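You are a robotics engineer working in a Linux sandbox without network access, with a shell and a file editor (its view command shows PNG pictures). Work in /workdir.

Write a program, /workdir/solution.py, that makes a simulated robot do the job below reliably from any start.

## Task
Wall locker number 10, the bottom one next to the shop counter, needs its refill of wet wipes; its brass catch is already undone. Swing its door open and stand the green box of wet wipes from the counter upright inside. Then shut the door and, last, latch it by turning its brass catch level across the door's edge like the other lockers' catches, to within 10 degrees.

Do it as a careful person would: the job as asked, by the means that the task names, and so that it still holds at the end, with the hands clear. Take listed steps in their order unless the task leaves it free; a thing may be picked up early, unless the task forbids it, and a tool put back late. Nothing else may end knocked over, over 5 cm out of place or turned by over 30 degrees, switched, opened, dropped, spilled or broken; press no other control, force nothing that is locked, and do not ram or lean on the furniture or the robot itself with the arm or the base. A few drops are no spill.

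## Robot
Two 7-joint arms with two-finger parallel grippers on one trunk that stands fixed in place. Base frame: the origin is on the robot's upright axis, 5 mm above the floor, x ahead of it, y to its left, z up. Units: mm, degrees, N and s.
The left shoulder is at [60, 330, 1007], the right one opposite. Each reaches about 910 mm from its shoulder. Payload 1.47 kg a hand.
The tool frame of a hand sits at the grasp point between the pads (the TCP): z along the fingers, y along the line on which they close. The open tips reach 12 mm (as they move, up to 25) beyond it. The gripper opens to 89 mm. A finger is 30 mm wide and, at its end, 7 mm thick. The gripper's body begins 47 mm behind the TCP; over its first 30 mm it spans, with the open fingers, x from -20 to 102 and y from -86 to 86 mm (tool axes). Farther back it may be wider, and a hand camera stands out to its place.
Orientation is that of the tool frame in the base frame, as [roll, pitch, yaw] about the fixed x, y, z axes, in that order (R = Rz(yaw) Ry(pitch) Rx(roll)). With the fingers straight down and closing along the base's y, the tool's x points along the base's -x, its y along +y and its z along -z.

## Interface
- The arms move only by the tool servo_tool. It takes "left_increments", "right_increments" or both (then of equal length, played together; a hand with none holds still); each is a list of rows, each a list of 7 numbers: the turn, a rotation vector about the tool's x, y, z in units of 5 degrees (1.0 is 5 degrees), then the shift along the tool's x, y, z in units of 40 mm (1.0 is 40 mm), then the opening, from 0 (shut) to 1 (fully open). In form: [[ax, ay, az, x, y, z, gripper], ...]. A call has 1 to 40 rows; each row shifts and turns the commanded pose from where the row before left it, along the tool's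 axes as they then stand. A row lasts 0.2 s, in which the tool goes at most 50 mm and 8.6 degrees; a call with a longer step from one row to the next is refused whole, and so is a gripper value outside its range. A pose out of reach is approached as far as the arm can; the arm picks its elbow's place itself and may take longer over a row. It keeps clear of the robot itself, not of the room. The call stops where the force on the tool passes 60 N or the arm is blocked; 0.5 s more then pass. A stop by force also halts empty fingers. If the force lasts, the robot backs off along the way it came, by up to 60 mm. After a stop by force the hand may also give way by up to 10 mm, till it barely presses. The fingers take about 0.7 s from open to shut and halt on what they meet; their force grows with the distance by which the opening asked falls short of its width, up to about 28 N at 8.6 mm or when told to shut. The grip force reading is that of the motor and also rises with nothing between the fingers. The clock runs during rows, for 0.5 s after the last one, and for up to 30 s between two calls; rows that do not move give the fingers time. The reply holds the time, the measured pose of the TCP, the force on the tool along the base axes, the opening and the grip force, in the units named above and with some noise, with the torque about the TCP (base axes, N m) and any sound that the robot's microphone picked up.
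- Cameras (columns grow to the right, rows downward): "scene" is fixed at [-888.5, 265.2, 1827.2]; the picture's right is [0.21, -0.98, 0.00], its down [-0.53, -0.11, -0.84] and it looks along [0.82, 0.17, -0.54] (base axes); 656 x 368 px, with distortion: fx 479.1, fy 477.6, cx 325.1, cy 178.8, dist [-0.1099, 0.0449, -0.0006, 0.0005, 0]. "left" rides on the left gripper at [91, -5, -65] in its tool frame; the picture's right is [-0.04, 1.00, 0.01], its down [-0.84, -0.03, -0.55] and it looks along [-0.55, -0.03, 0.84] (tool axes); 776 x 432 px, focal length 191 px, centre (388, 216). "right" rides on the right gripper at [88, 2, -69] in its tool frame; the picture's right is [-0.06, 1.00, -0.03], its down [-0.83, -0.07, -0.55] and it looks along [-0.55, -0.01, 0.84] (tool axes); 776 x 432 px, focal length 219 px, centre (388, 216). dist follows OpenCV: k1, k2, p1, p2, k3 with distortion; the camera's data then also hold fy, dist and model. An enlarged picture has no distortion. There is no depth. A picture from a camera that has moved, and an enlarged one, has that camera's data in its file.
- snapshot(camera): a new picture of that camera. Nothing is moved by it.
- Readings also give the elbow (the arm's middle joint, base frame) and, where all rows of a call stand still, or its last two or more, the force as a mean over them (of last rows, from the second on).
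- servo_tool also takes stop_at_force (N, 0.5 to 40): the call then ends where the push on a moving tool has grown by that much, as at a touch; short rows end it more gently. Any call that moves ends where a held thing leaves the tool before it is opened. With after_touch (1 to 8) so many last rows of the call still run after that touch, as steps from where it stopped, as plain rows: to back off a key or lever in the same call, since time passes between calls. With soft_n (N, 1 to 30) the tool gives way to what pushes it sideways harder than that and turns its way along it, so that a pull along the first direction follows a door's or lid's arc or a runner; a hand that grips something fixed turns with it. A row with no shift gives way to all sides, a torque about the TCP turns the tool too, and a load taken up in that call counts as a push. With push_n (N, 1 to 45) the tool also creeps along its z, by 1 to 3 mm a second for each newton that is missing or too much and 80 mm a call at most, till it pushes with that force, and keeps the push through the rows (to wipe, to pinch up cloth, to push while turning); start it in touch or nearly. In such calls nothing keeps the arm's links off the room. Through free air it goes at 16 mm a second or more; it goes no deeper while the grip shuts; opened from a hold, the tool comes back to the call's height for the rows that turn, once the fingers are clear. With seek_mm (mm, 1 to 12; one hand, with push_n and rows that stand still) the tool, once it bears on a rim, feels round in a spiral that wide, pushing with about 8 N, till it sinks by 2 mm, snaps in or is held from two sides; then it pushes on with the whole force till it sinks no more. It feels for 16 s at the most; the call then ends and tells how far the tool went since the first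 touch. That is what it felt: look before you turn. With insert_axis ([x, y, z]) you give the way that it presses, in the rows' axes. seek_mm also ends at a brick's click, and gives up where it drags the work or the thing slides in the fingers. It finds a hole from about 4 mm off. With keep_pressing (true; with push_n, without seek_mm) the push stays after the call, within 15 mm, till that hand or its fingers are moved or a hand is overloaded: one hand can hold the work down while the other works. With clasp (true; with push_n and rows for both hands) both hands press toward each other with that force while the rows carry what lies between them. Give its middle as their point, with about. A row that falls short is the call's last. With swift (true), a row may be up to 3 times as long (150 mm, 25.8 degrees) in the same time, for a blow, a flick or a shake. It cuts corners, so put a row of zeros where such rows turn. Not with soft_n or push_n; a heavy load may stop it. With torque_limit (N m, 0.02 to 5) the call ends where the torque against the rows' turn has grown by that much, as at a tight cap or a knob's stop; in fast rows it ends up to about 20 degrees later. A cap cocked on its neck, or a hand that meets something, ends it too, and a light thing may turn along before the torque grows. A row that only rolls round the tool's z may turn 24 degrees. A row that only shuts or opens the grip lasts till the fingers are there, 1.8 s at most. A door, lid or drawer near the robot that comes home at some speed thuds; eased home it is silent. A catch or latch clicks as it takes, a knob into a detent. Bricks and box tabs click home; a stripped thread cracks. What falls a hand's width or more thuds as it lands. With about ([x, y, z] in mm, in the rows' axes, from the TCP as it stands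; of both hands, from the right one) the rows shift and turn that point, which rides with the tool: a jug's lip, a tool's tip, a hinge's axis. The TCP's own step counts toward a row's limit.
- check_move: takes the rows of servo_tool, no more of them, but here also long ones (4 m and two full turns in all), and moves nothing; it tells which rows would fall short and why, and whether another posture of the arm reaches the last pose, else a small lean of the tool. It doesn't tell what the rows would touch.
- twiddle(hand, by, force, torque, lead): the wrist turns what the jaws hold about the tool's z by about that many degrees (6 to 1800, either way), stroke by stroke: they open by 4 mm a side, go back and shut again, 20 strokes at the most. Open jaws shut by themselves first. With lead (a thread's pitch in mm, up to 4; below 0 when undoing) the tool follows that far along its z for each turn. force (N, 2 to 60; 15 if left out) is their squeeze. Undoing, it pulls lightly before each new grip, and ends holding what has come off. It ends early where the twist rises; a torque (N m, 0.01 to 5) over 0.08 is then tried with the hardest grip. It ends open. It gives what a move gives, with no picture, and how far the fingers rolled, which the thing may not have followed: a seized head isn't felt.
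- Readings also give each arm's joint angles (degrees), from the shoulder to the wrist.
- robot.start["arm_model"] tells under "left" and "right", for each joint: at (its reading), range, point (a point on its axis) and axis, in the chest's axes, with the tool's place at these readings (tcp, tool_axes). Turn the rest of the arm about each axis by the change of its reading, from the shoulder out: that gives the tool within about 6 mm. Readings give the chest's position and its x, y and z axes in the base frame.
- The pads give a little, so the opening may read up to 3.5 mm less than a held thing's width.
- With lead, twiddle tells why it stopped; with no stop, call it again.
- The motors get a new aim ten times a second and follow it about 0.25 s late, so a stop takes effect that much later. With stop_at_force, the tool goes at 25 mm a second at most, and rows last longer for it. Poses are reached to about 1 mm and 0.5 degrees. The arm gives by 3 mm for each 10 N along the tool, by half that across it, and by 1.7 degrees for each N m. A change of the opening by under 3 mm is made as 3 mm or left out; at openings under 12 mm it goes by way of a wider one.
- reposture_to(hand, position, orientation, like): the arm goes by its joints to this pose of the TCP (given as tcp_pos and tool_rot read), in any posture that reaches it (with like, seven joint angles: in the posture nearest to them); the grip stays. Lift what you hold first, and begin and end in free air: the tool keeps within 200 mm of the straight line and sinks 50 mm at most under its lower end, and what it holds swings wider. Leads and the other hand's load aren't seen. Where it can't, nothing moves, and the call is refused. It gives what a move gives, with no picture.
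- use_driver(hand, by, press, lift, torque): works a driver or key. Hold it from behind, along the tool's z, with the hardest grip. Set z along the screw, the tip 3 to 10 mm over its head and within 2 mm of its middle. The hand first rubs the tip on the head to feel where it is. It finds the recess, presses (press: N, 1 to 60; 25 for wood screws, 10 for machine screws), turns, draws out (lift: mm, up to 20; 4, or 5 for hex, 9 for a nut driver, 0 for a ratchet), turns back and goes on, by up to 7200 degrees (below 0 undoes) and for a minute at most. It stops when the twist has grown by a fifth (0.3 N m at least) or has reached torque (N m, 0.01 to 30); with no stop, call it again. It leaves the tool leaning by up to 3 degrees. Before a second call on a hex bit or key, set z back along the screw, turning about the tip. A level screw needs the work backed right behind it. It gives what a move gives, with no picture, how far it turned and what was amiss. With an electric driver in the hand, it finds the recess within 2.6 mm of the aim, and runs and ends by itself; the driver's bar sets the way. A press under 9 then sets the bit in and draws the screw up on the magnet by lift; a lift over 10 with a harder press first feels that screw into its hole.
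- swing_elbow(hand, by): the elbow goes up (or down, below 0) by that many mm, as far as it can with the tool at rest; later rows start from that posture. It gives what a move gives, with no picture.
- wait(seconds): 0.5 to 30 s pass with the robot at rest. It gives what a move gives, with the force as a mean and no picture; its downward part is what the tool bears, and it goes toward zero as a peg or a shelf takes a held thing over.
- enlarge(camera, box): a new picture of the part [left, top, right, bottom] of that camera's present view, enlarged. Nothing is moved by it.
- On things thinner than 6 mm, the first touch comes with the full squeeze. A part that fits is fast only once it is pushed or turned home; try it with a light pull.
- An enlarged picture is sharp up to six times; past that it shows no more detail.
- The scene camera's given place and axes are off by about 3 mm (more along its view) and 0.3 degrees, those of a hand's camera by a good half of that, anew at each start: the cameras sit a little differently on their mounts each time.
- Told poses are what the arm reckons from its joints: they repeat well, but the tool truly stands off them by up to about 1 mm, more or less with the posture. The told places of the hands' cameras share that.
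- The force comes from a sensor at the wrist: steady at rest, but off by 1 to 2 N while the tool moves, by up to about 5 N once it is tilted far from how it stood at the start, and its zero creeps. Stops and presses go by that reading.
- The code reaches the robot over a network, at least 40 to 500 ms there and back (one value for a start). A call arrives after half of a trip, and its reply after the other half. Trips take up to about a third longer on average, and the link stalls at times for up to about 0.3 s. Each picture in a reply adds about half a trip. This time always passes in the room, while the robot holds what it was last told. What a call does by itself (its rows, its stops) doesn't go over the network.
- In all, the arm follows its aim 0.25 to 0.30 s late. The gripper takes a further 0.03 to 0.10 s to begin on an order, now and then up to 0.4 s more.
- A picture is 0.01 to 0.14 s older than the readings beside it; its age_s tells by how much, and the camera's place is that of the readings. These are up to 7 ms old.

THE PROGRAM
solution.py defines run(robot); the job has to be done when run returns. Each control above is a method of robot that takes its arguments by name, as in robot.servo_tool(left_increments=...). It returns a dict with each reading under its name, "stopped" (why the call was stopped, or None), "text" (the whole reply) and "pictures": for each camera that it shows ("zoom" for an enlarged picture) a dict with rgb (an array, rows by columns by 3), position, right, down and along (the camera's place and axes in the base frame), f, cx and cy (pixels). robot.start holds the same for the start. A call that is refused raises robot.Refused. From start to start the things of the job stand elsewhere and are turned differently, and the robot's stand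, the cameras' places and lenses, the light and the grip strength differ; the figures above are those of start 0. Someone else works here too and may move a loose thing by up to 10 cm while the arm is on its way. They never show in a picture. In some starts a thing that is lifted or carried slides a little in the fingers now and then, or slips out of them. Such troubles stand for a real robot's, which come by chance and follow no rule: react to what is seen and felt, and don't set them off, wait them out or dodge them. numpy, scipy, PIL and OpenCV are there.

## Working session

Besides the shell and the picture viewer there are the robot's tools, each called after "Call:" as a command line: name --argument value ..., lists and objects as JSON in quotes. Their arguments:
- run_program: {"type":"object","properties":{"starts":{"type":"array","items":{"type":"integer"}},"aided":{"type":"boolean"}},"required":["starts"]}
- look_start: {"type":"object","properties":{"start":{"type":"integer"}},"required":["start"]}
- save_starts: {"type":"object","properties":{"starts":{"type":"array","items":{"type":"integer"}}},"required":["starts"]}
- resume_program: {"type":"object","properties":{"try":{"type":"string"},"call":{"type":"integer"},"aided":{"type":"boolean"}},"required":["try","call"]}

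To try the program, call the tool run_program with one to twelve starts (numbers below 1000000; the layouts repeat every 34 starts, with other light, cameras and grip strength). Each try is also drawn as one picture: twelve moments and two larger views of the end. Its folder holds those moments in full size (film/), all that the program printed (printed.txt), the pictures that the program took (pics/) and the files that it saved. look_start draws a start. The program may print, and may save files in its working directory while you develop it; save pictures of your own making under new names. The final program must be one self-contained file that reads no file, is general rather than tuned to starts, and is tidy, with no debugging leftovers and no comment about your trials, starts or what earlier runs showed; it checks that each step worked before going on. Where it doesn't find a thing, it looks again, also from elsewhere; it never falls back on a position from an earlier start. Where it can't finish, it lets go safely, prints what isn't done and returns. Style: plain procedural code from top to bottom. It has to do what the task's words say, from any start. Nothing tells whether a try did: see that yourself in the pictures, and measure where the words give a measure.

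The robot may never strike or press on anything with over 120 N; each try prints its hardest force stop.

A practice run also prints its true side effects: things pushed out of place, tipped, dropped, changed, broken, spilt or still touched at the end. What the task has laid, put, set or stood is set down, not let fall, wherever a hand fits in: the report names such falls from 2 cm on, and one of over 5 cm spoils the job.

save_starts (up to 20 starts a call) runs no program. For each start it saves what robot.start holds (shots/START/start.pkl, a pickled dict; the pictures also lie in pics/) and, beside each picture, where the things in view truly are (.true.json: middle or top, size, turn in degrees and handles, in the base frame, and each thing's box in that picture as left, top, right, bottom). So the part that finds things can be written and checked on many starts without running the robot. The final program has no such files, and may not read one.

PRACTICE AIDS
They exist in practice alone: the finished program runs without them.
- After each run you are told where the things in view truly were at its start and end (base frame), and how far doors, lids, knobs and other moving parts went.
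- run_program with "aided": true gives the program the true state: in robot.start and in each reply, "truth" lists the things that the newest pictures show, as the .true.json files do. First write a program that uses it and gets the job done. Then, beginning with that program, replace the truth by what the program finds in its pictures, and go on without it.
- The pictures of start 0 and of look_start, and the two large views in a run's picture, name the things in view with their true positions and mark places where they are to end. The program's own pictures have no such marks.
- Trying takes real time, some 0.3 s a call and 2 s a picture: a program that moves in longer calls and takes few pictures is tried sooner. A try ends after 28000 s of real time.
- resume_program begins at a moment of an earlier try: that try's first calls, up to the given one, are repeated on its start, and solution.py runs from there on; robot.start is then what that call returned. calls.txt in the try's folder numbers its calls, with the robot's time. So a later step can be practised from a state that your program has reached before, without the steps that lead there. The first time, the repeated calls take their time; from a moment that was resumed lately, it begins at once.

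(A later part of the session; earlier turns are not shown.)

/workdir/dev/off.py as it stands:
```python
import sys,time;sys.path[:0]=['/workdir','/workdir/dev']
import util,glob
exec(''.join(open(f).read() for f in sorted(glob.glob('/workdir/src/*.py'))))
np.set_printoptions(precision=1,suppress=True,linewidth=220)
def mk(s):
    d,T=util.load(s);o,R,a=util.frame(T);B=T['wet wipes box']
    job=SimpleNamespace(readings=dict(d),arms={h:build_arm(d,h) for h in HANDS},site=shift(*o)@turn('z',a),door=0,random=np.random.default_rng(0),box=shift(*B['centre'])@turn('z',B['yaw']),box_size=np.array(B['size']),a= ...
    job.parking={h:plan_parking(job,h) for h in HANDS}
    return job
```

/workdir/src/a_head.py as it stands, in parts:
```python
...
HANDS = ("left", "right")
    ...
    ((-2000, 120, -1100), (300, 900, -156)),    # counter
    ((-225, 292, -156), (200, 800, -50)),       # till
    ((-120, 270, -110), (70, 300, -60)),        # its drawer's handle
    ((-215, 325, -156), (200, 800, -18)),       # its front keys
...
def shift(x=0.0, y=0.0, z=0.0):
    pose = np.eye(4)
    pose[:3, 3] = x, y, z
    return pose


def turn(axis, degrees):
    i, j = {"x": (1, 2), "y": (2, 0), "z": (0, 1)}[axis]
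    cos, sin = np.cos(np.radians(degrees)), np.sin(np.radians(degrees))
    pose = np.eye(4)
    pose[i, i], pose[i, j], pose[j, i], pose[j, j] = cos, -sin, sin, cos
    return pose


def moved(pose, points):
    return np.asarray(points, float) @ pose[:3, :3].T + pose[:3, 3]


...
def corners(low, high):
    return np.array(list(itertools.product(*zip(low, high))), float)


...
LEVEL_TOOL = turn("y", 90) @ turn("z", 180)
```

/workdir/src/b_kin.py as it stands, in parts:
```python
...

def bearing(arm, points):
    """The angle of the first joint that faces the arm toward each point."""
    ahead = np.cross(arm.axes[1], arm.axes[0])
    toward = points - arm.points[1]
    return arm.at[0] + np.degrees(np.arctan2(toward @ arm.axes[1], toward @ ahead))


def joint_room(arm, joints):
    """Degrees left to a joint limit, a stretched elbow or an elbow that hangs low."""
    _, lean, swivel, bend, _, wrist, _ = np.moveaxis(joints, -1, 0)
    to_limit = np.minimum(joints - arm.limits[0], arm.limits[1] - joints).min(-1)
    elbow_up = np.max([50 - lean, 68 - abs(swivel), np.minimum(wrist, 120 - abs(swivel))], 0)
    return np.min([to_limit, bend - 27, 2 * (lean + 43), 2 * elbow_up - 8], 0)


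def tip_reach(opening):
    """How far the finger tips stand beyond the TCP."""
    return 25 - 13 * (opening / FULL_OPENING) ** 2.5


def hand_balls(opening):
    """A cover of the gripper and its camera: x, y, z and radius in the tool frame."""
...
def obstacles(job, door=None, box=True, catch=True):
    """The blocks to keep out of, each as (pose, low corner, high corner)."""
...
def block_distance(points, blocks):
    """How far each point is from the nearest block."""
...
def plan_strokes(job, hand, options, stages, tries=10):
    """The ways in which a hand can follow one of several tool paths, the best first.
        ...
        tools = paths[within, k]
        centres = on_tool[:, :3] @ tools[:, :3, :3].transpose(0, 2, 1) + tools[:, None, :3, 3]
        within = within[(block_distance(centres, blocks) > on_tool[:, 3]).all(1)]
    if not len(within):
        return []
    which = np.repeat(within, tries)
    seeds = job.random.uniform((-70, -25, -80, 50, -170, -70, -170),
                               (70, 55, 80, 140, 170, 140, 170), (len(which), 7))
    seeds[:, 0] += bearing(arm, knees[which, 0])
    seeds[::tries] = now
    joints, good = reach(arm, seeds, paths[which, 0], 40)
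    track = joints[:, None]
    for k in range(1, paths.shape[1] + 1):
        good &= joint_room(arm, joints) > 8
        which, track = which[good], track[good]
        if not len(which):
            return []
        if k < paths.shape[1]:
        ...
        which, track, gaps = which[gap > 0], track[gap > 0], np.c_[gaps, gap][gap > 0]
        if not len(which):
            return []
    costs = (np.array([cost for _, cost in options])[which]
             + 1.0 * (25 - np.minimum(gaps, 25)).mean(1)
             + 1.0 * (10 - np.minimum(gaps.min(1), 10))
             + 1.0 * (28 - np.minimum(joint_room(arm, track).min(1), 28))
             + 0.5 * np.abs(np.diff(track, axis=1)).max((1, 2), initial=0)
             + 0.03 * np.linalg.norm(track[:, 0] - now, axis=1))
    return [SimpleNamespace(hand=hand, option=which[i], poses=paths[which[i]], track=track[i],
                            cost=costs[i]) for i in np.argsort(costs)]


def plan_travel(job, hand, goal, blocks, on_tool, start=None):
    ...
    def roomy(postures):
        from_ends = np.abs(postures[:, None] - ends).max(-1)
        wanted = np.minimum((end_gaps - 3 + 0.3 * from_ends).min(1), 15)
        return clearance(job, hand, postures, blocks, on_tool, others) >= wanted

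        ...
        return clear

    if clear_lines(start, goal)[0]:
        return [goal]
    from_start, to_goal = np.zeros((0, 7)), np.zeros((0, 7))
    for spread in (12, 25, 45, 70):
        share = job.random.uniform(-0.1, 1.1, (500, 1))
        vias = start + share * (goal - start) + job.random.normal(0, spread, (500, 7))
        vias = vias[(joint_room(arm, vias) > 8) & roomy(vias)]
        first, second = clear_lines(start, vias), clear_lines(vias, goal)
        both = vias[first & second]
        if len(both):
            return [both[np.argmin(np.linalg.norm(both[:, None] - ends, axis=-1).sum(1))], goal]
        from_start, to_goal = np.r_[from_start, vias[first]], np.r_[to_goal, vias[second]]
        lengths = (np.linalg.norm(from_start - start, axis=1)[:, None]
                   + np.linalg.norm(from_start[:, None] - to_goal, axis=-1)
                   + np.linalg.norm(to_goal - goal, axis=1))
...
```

```bash
cd /workdir && python - <<'E'
s=open('src/b_kin.py').read()
a=s.index("def bearing");b=s.index("def joint_room")
s=s[:a]+s[b:]
s=s.replace('''    seeds[:, 0] += bearing(arm, knees[which, 0])
''','''    ahead, aside, _ = (knees[which, 0] - arm.points[1]).T
    seeds[:, 0] += arm.axes[0, 2] * np.degrees(np.arctan2(aside, ahead))
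''')
open('src/b_kin.py','w').write(s)
E
cat > dev/t2.py <<'E'
from off import *
# pitch, roll, height over the middle, inward
STY=((5,0,18,34),(15,0,10,31),(22,0,4,28),(30,0,0,24),(38,0,-8,20),(10,180,24,32),(20,180,24,28),(30,180,24,24),(40,180,22,21),(45,0,28,22),(55,0,34,28),(55,180,34,28),(70,0,34,35),(70,180,34,35),(85,0,32,50),(85,180,32,50))
def grasps(size):
    G=[];I=[]
    for end in (0,180):
        for pitch,roll,up,inward in STY:
                for d in (0,-10,10,-18,18):
                    G.append(turn('z',end)@shift(inward-size[0]/2,0,up)@turn('y',pitch)@turn('z',d)@LEVEL_TOOL@turn('z',roll));I.append((end,pitch,roll,d))
    return G,I
def pick(job,h,box,G,ks,door):
    if not ks:return set()
    o=[([shift(z=90)@box@G[k]@shift(z=-50),shift(z=30)@box@G[k]@shift(z=-50),box@G[k],shift(z=45)@box@G[k],shift(z=90)@box@G[k]],0) for k in ks]
    return {ks[p.option] for p in plan_strokes(job,h,o,[(obstacles(job,door=door,box=False),hand_balls(89))]*5,tries=20)}
def place(job,h,G,I,door=85):
    sz=job.box_size;o=[];ix=[]
    for k,g in enumerate(G[:len(G)//2]):
        if I[k][1]>45: continue
        for az in (-15,0,15,30,45,60):
            x=12+12+sz[0]/2*np.cos(np.radians(az))+sz[1]/2*abs(np.sin(np.radians(az)))
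            b=job.site@shift(x,-136+min(55,(x-5)*np.tan(np.radians(az))*.7),sz[2]/2)@turn('z',az+I[k][0])@g
            u=job.site[:3,:3]@turn('z',az/2)[:3,0];v=b[:3,2]*(1,1,0)
            o.append(([shift(*(-u*d+(0,0,12)))@b for d in (180,135,90,45,0)]+[b]+[shift(*(-v*d))@b for d in (40,80)],0));ix.append(k)
    S={ix[p.option] for p in plan_strokes(job,h,o,[(obstacles(job,door=door,box=False),hand_balls(89))]*8,tries=20)}
    return S|{k+len(G)//2 for k in S}
if __name__=='__main__':
  for s in range(34):
    job=mk(s);t=time.time();out=[];sz=job.box_size
    G,I=grasps(sz);f=lambda S:'/'.join(str(sum(abs(I[k][3])==d for k in S)) for d in (0,10,18))
    for h in HANDS:
        res={door:pick(job,h,job.box,G,list(range(len(G))),door) for door in (0,85)}
        pl=place(job,h,G,I)
        if not res[0] and not pl:continue
        out.append(f'| {h[0]} shut {f(res[0])} direct {f(pl&res[85])} place '+' '.join(str(I[k][1])+'ud'[I[k][2]>0] for k in sorted(pl) if I[k][0]==0 and I[k][3]==0))
        al=[k for k in pl if I[k][0]==0 and I[k][3]==0]
        out.append('stage '+' '.join(''.join(str(len(pick(job,h,job.site@shift(x,200,-156+sz[2]/2)@turn('z',a),G,al,85))) for a in (-15,0,15,30,45,60)) for x in (-145,-90)))
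    b=np.linalg.inv(job.site)@job.box
    print(s,round(job.a),b[:2,3].round(),round((np.degrees(np.arctan2(b[1,0],b[0,0]))+45)%180-45),*out,'%.1fs'%(time.time()-t))
E
OMP_NUM_THREADS=1 python dev/t2.py
```

```text
0 41 [-116.  212.] 29 | l shut 10/18/21 direct 0/0/0 place  stage 000000 000000 0.3s
1 -2 [-248.  208.] 74 | l shut 16/29/26 direct 0/1/0 place 5u 38u 10d 20d 30d 40d stage 011000 011100 | r shut 0/0/0 direct 0/0/0 place 5u 38u 10d 20d 30d stage 000000 000000 0.7s
2 -2 [-79. 217.] -6 | l shut 0/0/0 direct 0/0/0 place 5u 15u 22u 30u 38u 10d 20d 30d 40d stage 010010 011000 0.5s
3 6 [-94. 170.] 7 | l shut 11/19/20 direct 1/1/1 place 5u 38u 10d 20d 30d 40d stage 011020 011100 0.5s
4 -45 [-157.  212.] -15 | l shut 2/3/5 direct 0/0/0 place 5u 15u 22u 20d stage 000010 000000 | r shut 0/0/0 direct 0/0/0 place 5u 15u 22u 30u 38u 10d 20d 30d 40d stage 000000 000000 0.7s
5 -47 [-128.  203.] 100 | l shut 0/0/8 direct 0/0/0 place 15u stage 000000 000000 | r shut 8/9/10 direct 0/0/0 place 5u 15u 22u 30u 38u 10d 20d 30d 40d stage 000000 000000 0.7s
6 -92 [-16. 211.] 99 | r shut 0/3/5 direct 0/0/0 place 5u 22u 30u 10d 20d 30d 40d stage 000040 000000 0.3s
7 3 [-238.  238.] 81 | l shut 11/21/22 direct 0/0/1 place 5u 15u 22u 30u 38u 10d 20d 30d stage 000010 000100 0.5s
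8 -88 [-120.  220.] -7 | r shut 0/3/9 direct 0/0/0 place 5u 15u 22u 30u 38u 10d 20d 30d 40d stage 010040 011000 0.4s
9 -46 [-89. 207.] 114 | r shut 0/0/1 direct 0/0/0 place 5u 15u 22u 30u 38u 10d 20d 30d 40d stage 000000 000000 0.6s
10 -94 [-164.  199.] -2 | r shut 9/16/13 direct 0/0/0 place 5u 15u 22u 38u 10d 40d stage 000010 000000 0.5s
11 -46 [-129.  183.] 39 | l shut 10/18/16 direct 3/0/0 place 15u 22u 10d 20d stage 000020 000000 | r shut 8/11/12 direct 0/0/0 place 5u 15u 22u 30u 38u 10d 20d 30d 40d stage 000000 000000 1.0s
12 -45 [-106.  195.] -27 | l shut 0/0/1 direct 0/0/0 place  stage 000000 000000 | r shut 0/0/0 direct 0/0/0 place 5u 15u 22u 30u 38u 10d 20d 30d 40d stage 000000 000000 0.6s
13 0 [-131.  207.] 79 | l shut 16/33/31 direct 0/0/0 place 38u 10d 20d 30d 40d stage 011010 011100 0.5s
14 -42 [-218.  191.] 99 | l shut 11/23/20 direct 0/0/0 place 5u 15u 22u 30u 38u 10d 20d 30d stage 010040 011100 | r shut 9/19/18 direct 0/0/0 place 5u 15u 22u 30u 38u 10d 20d 30d 40d stage 000000 000000 1.1s
15 -41 [ -5. 200.] 21 | l shut 6/13/8 direct 0/0/0 place 5u 10d 20d stage 000010 000000 | r shut 0/0/0 direct 0/0/0 place 5u 38u 10d 20d 30d 40d stage 000000 000000 0.6s
16 -45 [-114.  209.] 83 | l shut 0/8/10 direct 0/0/0 place  stage 000000 000000 | r shut 9/17/9 direct 0/0/0 place 5u 38u 10d 20d 30d 40d stage 000000 000000 0.5s
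17 -5 [-80. 204.] 74 | l shut 16/30/24 direct 0/0/0 place 38u 10d 20d 30d 40d stage 011000 011000 0.5s
18 -41 [-13. 187.] 46 | l shut 11/25/24 direct 0/0/2 place 5u 38u 10d 20d 30d 40d stage 010030 011100 | r shut 11/23/19 direct 0/0/0 place 5u 38u 10d 20d 30d 40d stage 000000 000000 1.0s
19 4 [-121.  186.] -2 | l shut 10/20/18 direct 1/2/0 place 5u 38u 10d 20d 30d 40d stage 010010 011100 0.6s
20 -84 [-200.  211.] 110 | r shut 12/15/13 direct 0/0/0 place 5u 38u 10d 20d 30d 40d stage 011010 011000 0.5s
21 -46 [-111.  183.] 39 | l shut 13/24/20 direct 3/3/2 place 5u 38u 10d 20d 30d 40d stage 011130 011100 | r shut 8/11/10 direct 0/0/0 place 5u 38u 10d 20d 30d 40d stage 000000 000000 0.9s
22 -3 [-113.  205.] 95 | l shut 14/17/18 direct 0/0/0 place 5u 15u 22u 30u 38u 10d 20d 30d 40d stage 010040 011000 0.6s
23 5 [-208.  180.] 85 | l shut 16/34/32 direct 0/0/0 place 5u 22u 38u 10d 20d 30d stage 010020 011000 0.5s
24 -87 [-226.  203.] 28 | r shut 5/10/13 direct 0/0/1 place 5u 38u 10d 20d 30d 40d stage 011130 010000 0.4s
25 -46 [-263.  279.] 88 | l shut 7/12/12 direct 0/0/0 place 5u 38u 10d 20d 30d 40d stage 011130 011100 | r shut 3/6/6 direct 0/0/0 place 5u 38u 10d 20d 30d 40d stage 000000 000000 0.8s
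26 -41 [-54. 162.] 12 | l shut 6/10/13 direct 0/0/0 place 5u 20d stage 000010 000000 | r shut 0/0/0 direct 0/0/0 place 5u 38u 10d 20d 30d 40d stage 000000 000000 0.6s
27 -48 [-189.  235.] 80 | l shut 4/5/6 direct 0/0/0 place  stage 000000 000000 | r shut 4/9/8 direct 0/0/0 place 5u 38u 10d 20d 30d 40d stage 000000 000000 0.5s
28 -40 [-133.  227.] 128 | l shut 0/2/6 direct 0/0/0 place 5u 15u 22u 30u 38u 10d 20d 30d 40d stage 010060 011000 | r shut 0/0/2 direct 0/0/0 place 5u 15u 22u 30u 38u 10d 20d 30d 40d stage 000000 000000 0.9s
29 2 [-115.  198.] 59 | l shut 17/35/31 direct 0/0/2 place 5u 15u 22u 30u 38u 10d 20d 30d 40d stage 000020 000100 0.7s
30 -4 [-191.  219.] 44 | l shut 9/19/19 direct 0/0/0 place 5u 15u 22u 30u 38u 10d 20d 30d 40d stage 000010 000100 | r shut 0/0/0 direct 0/0/0 place 5u 15u 22u 30u 10d 20d 30d stage 000000 000000 0.7s
31 -45 [-179.  225.] 9 | l shut 5/12/7 direct 0/0/0 place 5u 15u 22u 30u 38u 10d 20d 30d 40d stage 010040 011100 | r shut 0/0/3 direct 0/0/0 place 5u 15u 22u 30u 38u 10d 20d 30d 40d stage 000010 000000 1.0s
32 -40 [-51. 209.] -3 | l shut 2/5/9 direct 0/0/3 place 5u 15u 22u 30u 38u 10d 20d 30d 40d stage 010040 011100 | r shut 0/0/0 direct 0/0/0 place 5u 15u 22u 30u 38u 10d 20d 30d 40d stage 000000 000000 0.9s
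33 -43 [-63. 213.] 14 | l shut 3/6/6 direct 2/3/4 place 5u 15u 22u 30u 38u 10d 20d 30d stage 000020 000100 | r shut 0/0/0 direct 0/0/0 place 5u 15u 22u 30u 38u 10d 20d 30d 40d stage 000000 000000 0.9s
```

```bash
cd /workdir && python - <<'E'
s=open('src/b_kin.py').read()
a=s.index("def joint_room");b=s.index("def tip_reach")
s=s[:a]+'''def joint_room(arm, joints):
    """Degrees left to the nearest joint limit or to a fully stretched elbow."""
    to_limit = np.minimum(joints - arm.limits[0], arm.limits[1] - joints).min(-1)
    return np.minimum(to_limit, joints[..., 3] - 27)


def elbow_is_up(joints):
    """Whether a posture is of the kind that reposture_to finds reliably."""
    _, lean, swivel, _, _, wrist, _ = np.moveaxis(joints, -1, 0)
    return (lean > -38) & ((lean < 42) | (abs(swivel) < np.where(wrist > 10, 110, 60)))


'''+s[b:]
s=s.replace('''             + 0.03 * np.linalg.norm(track[:, 0] - now, axis=1))''','''             + 12 * (~elbow_is_up(track[:, [0, -1]])).sum(1)
             + 0.03 * np.linalg.norm(track[:, 0] - now, axis=1))''')
s=s.replace("vias = vias[(joint_room(arm, vias) > 8) & roomy(vias)]","vias = vias[(joint_room(arm, vias) > 8) & elbow_is_up(vias) & roomy(vias)]")
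open('src/b_kin.py','w').write(s)
s=open('src/a_head.py').read()
s=s.replace("((-120, 270, -110), (70, 300, -60)),","((-115, 275, -110), (70, 300, -68)),").replace("((-225, 292, -156), (200, 800, -50))","((-222, 297, -156), (200, 800, -52))")
open('src/a_head.py','w').write(s)
E
cat > dev/t2.py <<'E'
from off import *
PALM=np.array([(x,y,-47) for x in (-24,-12,0,12,24) for y in (-45,-22,0,22,45)]+[(x,y,-60) for x in (72,110) for y in (-20,20)],float)
def grasps(size):
    half=size/2;G=[];I=[];block=[(np.eye(4),-half,half)]
    most=25-(size[1]-65)
    for pitch,(inward,below),roll,skew in itertools.product((10,20,30,40,52,66,82),((24,20),(26,36),(26,58),(56,28)),(0,180),np.linspace(-most,most,7)):
        line=shift(inward-half[0],0,half[2]-below)@turn('y',pitch)
        for depth in range(4,-13,-4):
            g=line@shift(depth-8)@turn('z',skew)@shift(8)@LEVEL_TOOL@turn('z',roll)
            if block_distance(moved(g,PALM),block).min()>7:
                if (half-abs(g[:3,3])).min()>14:
                    for end in (0,180):G.append(turn('z',end)@g);I.append((end,pitch,roll,round(skew),below,round((half-abs(g[:3,3]))[[0,2]].min())))
                break
    return G,I
def pick(job,h,box,G,ks,door,tries=12):
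    if not ks:return set()
    o=[([shift(z=60)@box@G[k]@shift(z=-100),shift(z=15)@box@G[k]@shift(z=-50),box@G[k],shift(z=35)@box@G[k],shift(z=70)@box@G[k]@shift(z=-15)],0) for k in ks]
    return {ks[p.option] for p in plan_strokes(job,h,o,[(obstacles(job,door=door,box=False),hand_balls(89))]*5,tries=tries)}
if __name__=='__main__':
  rng=np.random.default_rng(0)
  for s in range(34):
    job=mk(s);t=time.time();out=[];sz=job.box_size
    G,I=grasps(sz);f=lambda S:f'{len(S)}@{min([abs(I[k][3]) for k in S],default="-")}'
    for h in HANDS: out.append(h[0]+' '+f(pick(job,h,job.box,G,list(range(len(G))),0)))
    t=time.time()-t
    b=np.linalg.inv(job.site)@job.box;n=0
    while n<4:
        a=rng.uniform(0,6.28);m=shift(*rng.uniform(40,100)*np.array([np.cos(a),np.sin(a)]))@b@turn('z',rng.uniform(-15,15));c=moved(m,corners(-sz/2,sz/2))
        if c[:,1].min()<115 or c[:,1].max()>(275 if c[:,0].max()>-215 else 360) or c[:,0].min()<-330: continue
        n+=1;out.append(f(pick(job,'left',job.site@m,G,list(range(len(G))),0)|pick(job,'right',job.site@m,G,list(range(len(G))),0)))
    print(s,round(job.a),b[:2,3].round(),round((np.degrees(np.arctan2(b[1,0],b[0,0]))+45)%180-45),sz,len(G),*out,'%.1fs'%t,[round(np.linalg.norm(job.box[:2,3]-job.arms[h].points[1,:2])) for h in HANDS])
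E
OMP_NUM_THREADS=1 python dev/t2.py
```

```text
0 41 [-116.  212.] 29 [124.  75. 124.] 532 l 192@0 r 0@- 223@0 219@0 223@0 234@0 0.4s [529, 1185]
1 -2 [-248.  208.] 74 [126.  65. 126.] 476 l 241@0 r 0@- 191@0 267@0 264@0 190@0 0.5s [416, 977]
2 -2 [-79. 217.] -6 [118.  71. 118.] 500 l 51@0 r 0@- 127@0 122@0 121@0 160@0 0.2s [661, 1146]
3 6 [-94. 170.] 7 [126.  70. 126.] 500 l 166@0 r 0@- 168@0 176@0 180@0 193@0 0.3s [539, 1068]
4 -45 [-157.  212.] -15 [114.  69. 114.] 492 l 40@0 r 0@- 9@14 49@0 84@0 91@0 0.2s [774, 874]
5 -47 [-128.  203.] 100 [118.  75. 118.] 532 l 16@15 r 74@0 74@0 0@- 0@- 0@- 0.2s [815, 887]
6 -92 [-16. 211.] 99 [117.  69. 117.] 492 l 0@- r 22@7 59@0 54@0 5@14 31@0 0.1s [1127, 652]
7 3 [-238.  238.] 81 [112.  74. 112.] 524 l 210@0 r 0@- 240@0 285@0 251@0 242@0 0.4s [490, 1088]
8 -88 [-120.  220.] -7 [119.  67. 119.] 484 l 0@- r 43@8 69@8 60@0 75@0 59@0 0.2s [1072, 699]
9 -46 [-89. 207.] 114 [119.  68. 119.] 492 l 0@- r 2@22 8@22 72@7 70@7 0@- 0.1s [845, 887]
10 -94 [-164.  199.] -2 [112.  66. 112.] 484 l 0@- r 117@0 137@0 121@0 41@8 105@0 0.3s [1029, 574]
11 -46 [-129.  183.] 39 [119.  71. 119.] 500 l 158@0 r 110@0 113@0 132@0 146@0 141@0 0.5s [784, 843]
12 -45 [-106.  195.] -27 [117.  69. 117.] 492 l 15@7 r 0@- 34@0 21@7 2@21 20@0 0.1s [829, 886]
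13 0 [-131.  207.] 79 [128.  67. 128.] 484 l 224@0 r 0@- 226@0 66@8 134@0 233@0 0.5s [608, 1130]
14 -42 [-218.  191.] 99 [119.  74. 119.] 524 l 168@0 r 160@0 222@0 212@0 146@0 146@0 0.6s [641, 804]
15 -41 [ -5. 200.] 21 [128.  70. 128.] 500 l 115@0 r 0@- 121@0 91@0 92@0 101@0 0.3s [899, 953]
16 -45 [-114.  209.] 83 [128.  69. 128.] 492 l 58@7 r 122@0 172@0 162@0 138@0 29@14 0.4s [844, 901]
17 -5 [-80. 204.] 74 [128.  69. 128.] 492 l 198@0 r 0@- 238@0 38@7 228@0 175@0 0.4s [649, 1128]
18 -41 [-13. 187.] 46 [124.  72. 124.] 516 l 181@0 r 161@0 191@0 149@0 52@6 146@0 0.6s [770, 807]
19 4 [-121.  186.] -2 [122.  72. 122.] 516 l 182@0 r 0@- 72@0 157@0 198@0 133@0 0.4s [539, 1073]
20 -84 [-200.  211.] 110 [128.  68. 128.] 492 l 0@- r 147@0 140@0 203@0 183@0 72@0 0.3s [979, 693]
21 -46 [-111.  183.] 39 [126.  72. 126.] 516 l 188@0 r 104@0 153@0 135@0 167@0 146@0 0.5s [746, 851]
22 -3 [-113.  205.] 95 [116.  66. 116.] 484 l 141@0 r 0@- 166@0 64@8 114@0 45@8 0.3s [640, 1095]
23 5 [-208.  180.] 85 [121.  74. 121.] 524 l 262@0 r 0@- 246@0 200@0 249@0 260@0 0.5s [475, 1074]
24 -87 [-226.  203.] 28 [128.  65. 128.] 476 l 0@- r 123@0 150@0 95@0 127@0 151@0 0.3s [1003, 665]
25 -46 [-263.  279.] 88 [128.  69. 128.] 492 l 146@0 r 88@0 245@0 217@0 258@0 232@0 0.5s [602, 828]
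26 -41 [-54. 162.] 12 [126.  74. 126.] 524 l 106@0 r 0@- 69@0 93@0 65@0 99@0 0.3s [842, 905]
27 -48 [-189.  235.] 80 [128.  69. 128.] 492 l 76@0 r 108@0 110@0 102@0 146@0 174@0 0.4s [830, 909]
28 -40 [-133.  227.] 128 [120.  75. 120.] 532 l 23@5 r 0@- 39@0 14@15 23@5 121@0 0.1s [647, 816]
29 2 [-115.  198.] 59 [114.  75. 114.] 532 l 254@0 r 0@- 222@0 245@0 202@0 200@0 0.5s [546, 1072]
30 -4 [-191.  219.] 44 [114.  69. 114.] 492 l 173@0 r 0@- 205@0 202@0 171@0 187@0 0.3s [484, 1020]
31 -45 [-179.  225.] 9 [117.  70. 117.] 500 l 128@0 r 19@7 143@0 62@0 153@0 135@0 0.3s [653, 776]
32 -40 [-51. 209.] -3 [115.  75. 115.] 532 l 107@0 r 0@- 138@0 151@0 95@0 148@0 0.2s [708, 820]
33 -43 [-63. 213.] 14 [114.  68. 114.] 492 l 63@0 r 0@- 67@0 111@0 23@7 2@22 0.2s [847, 942]
```

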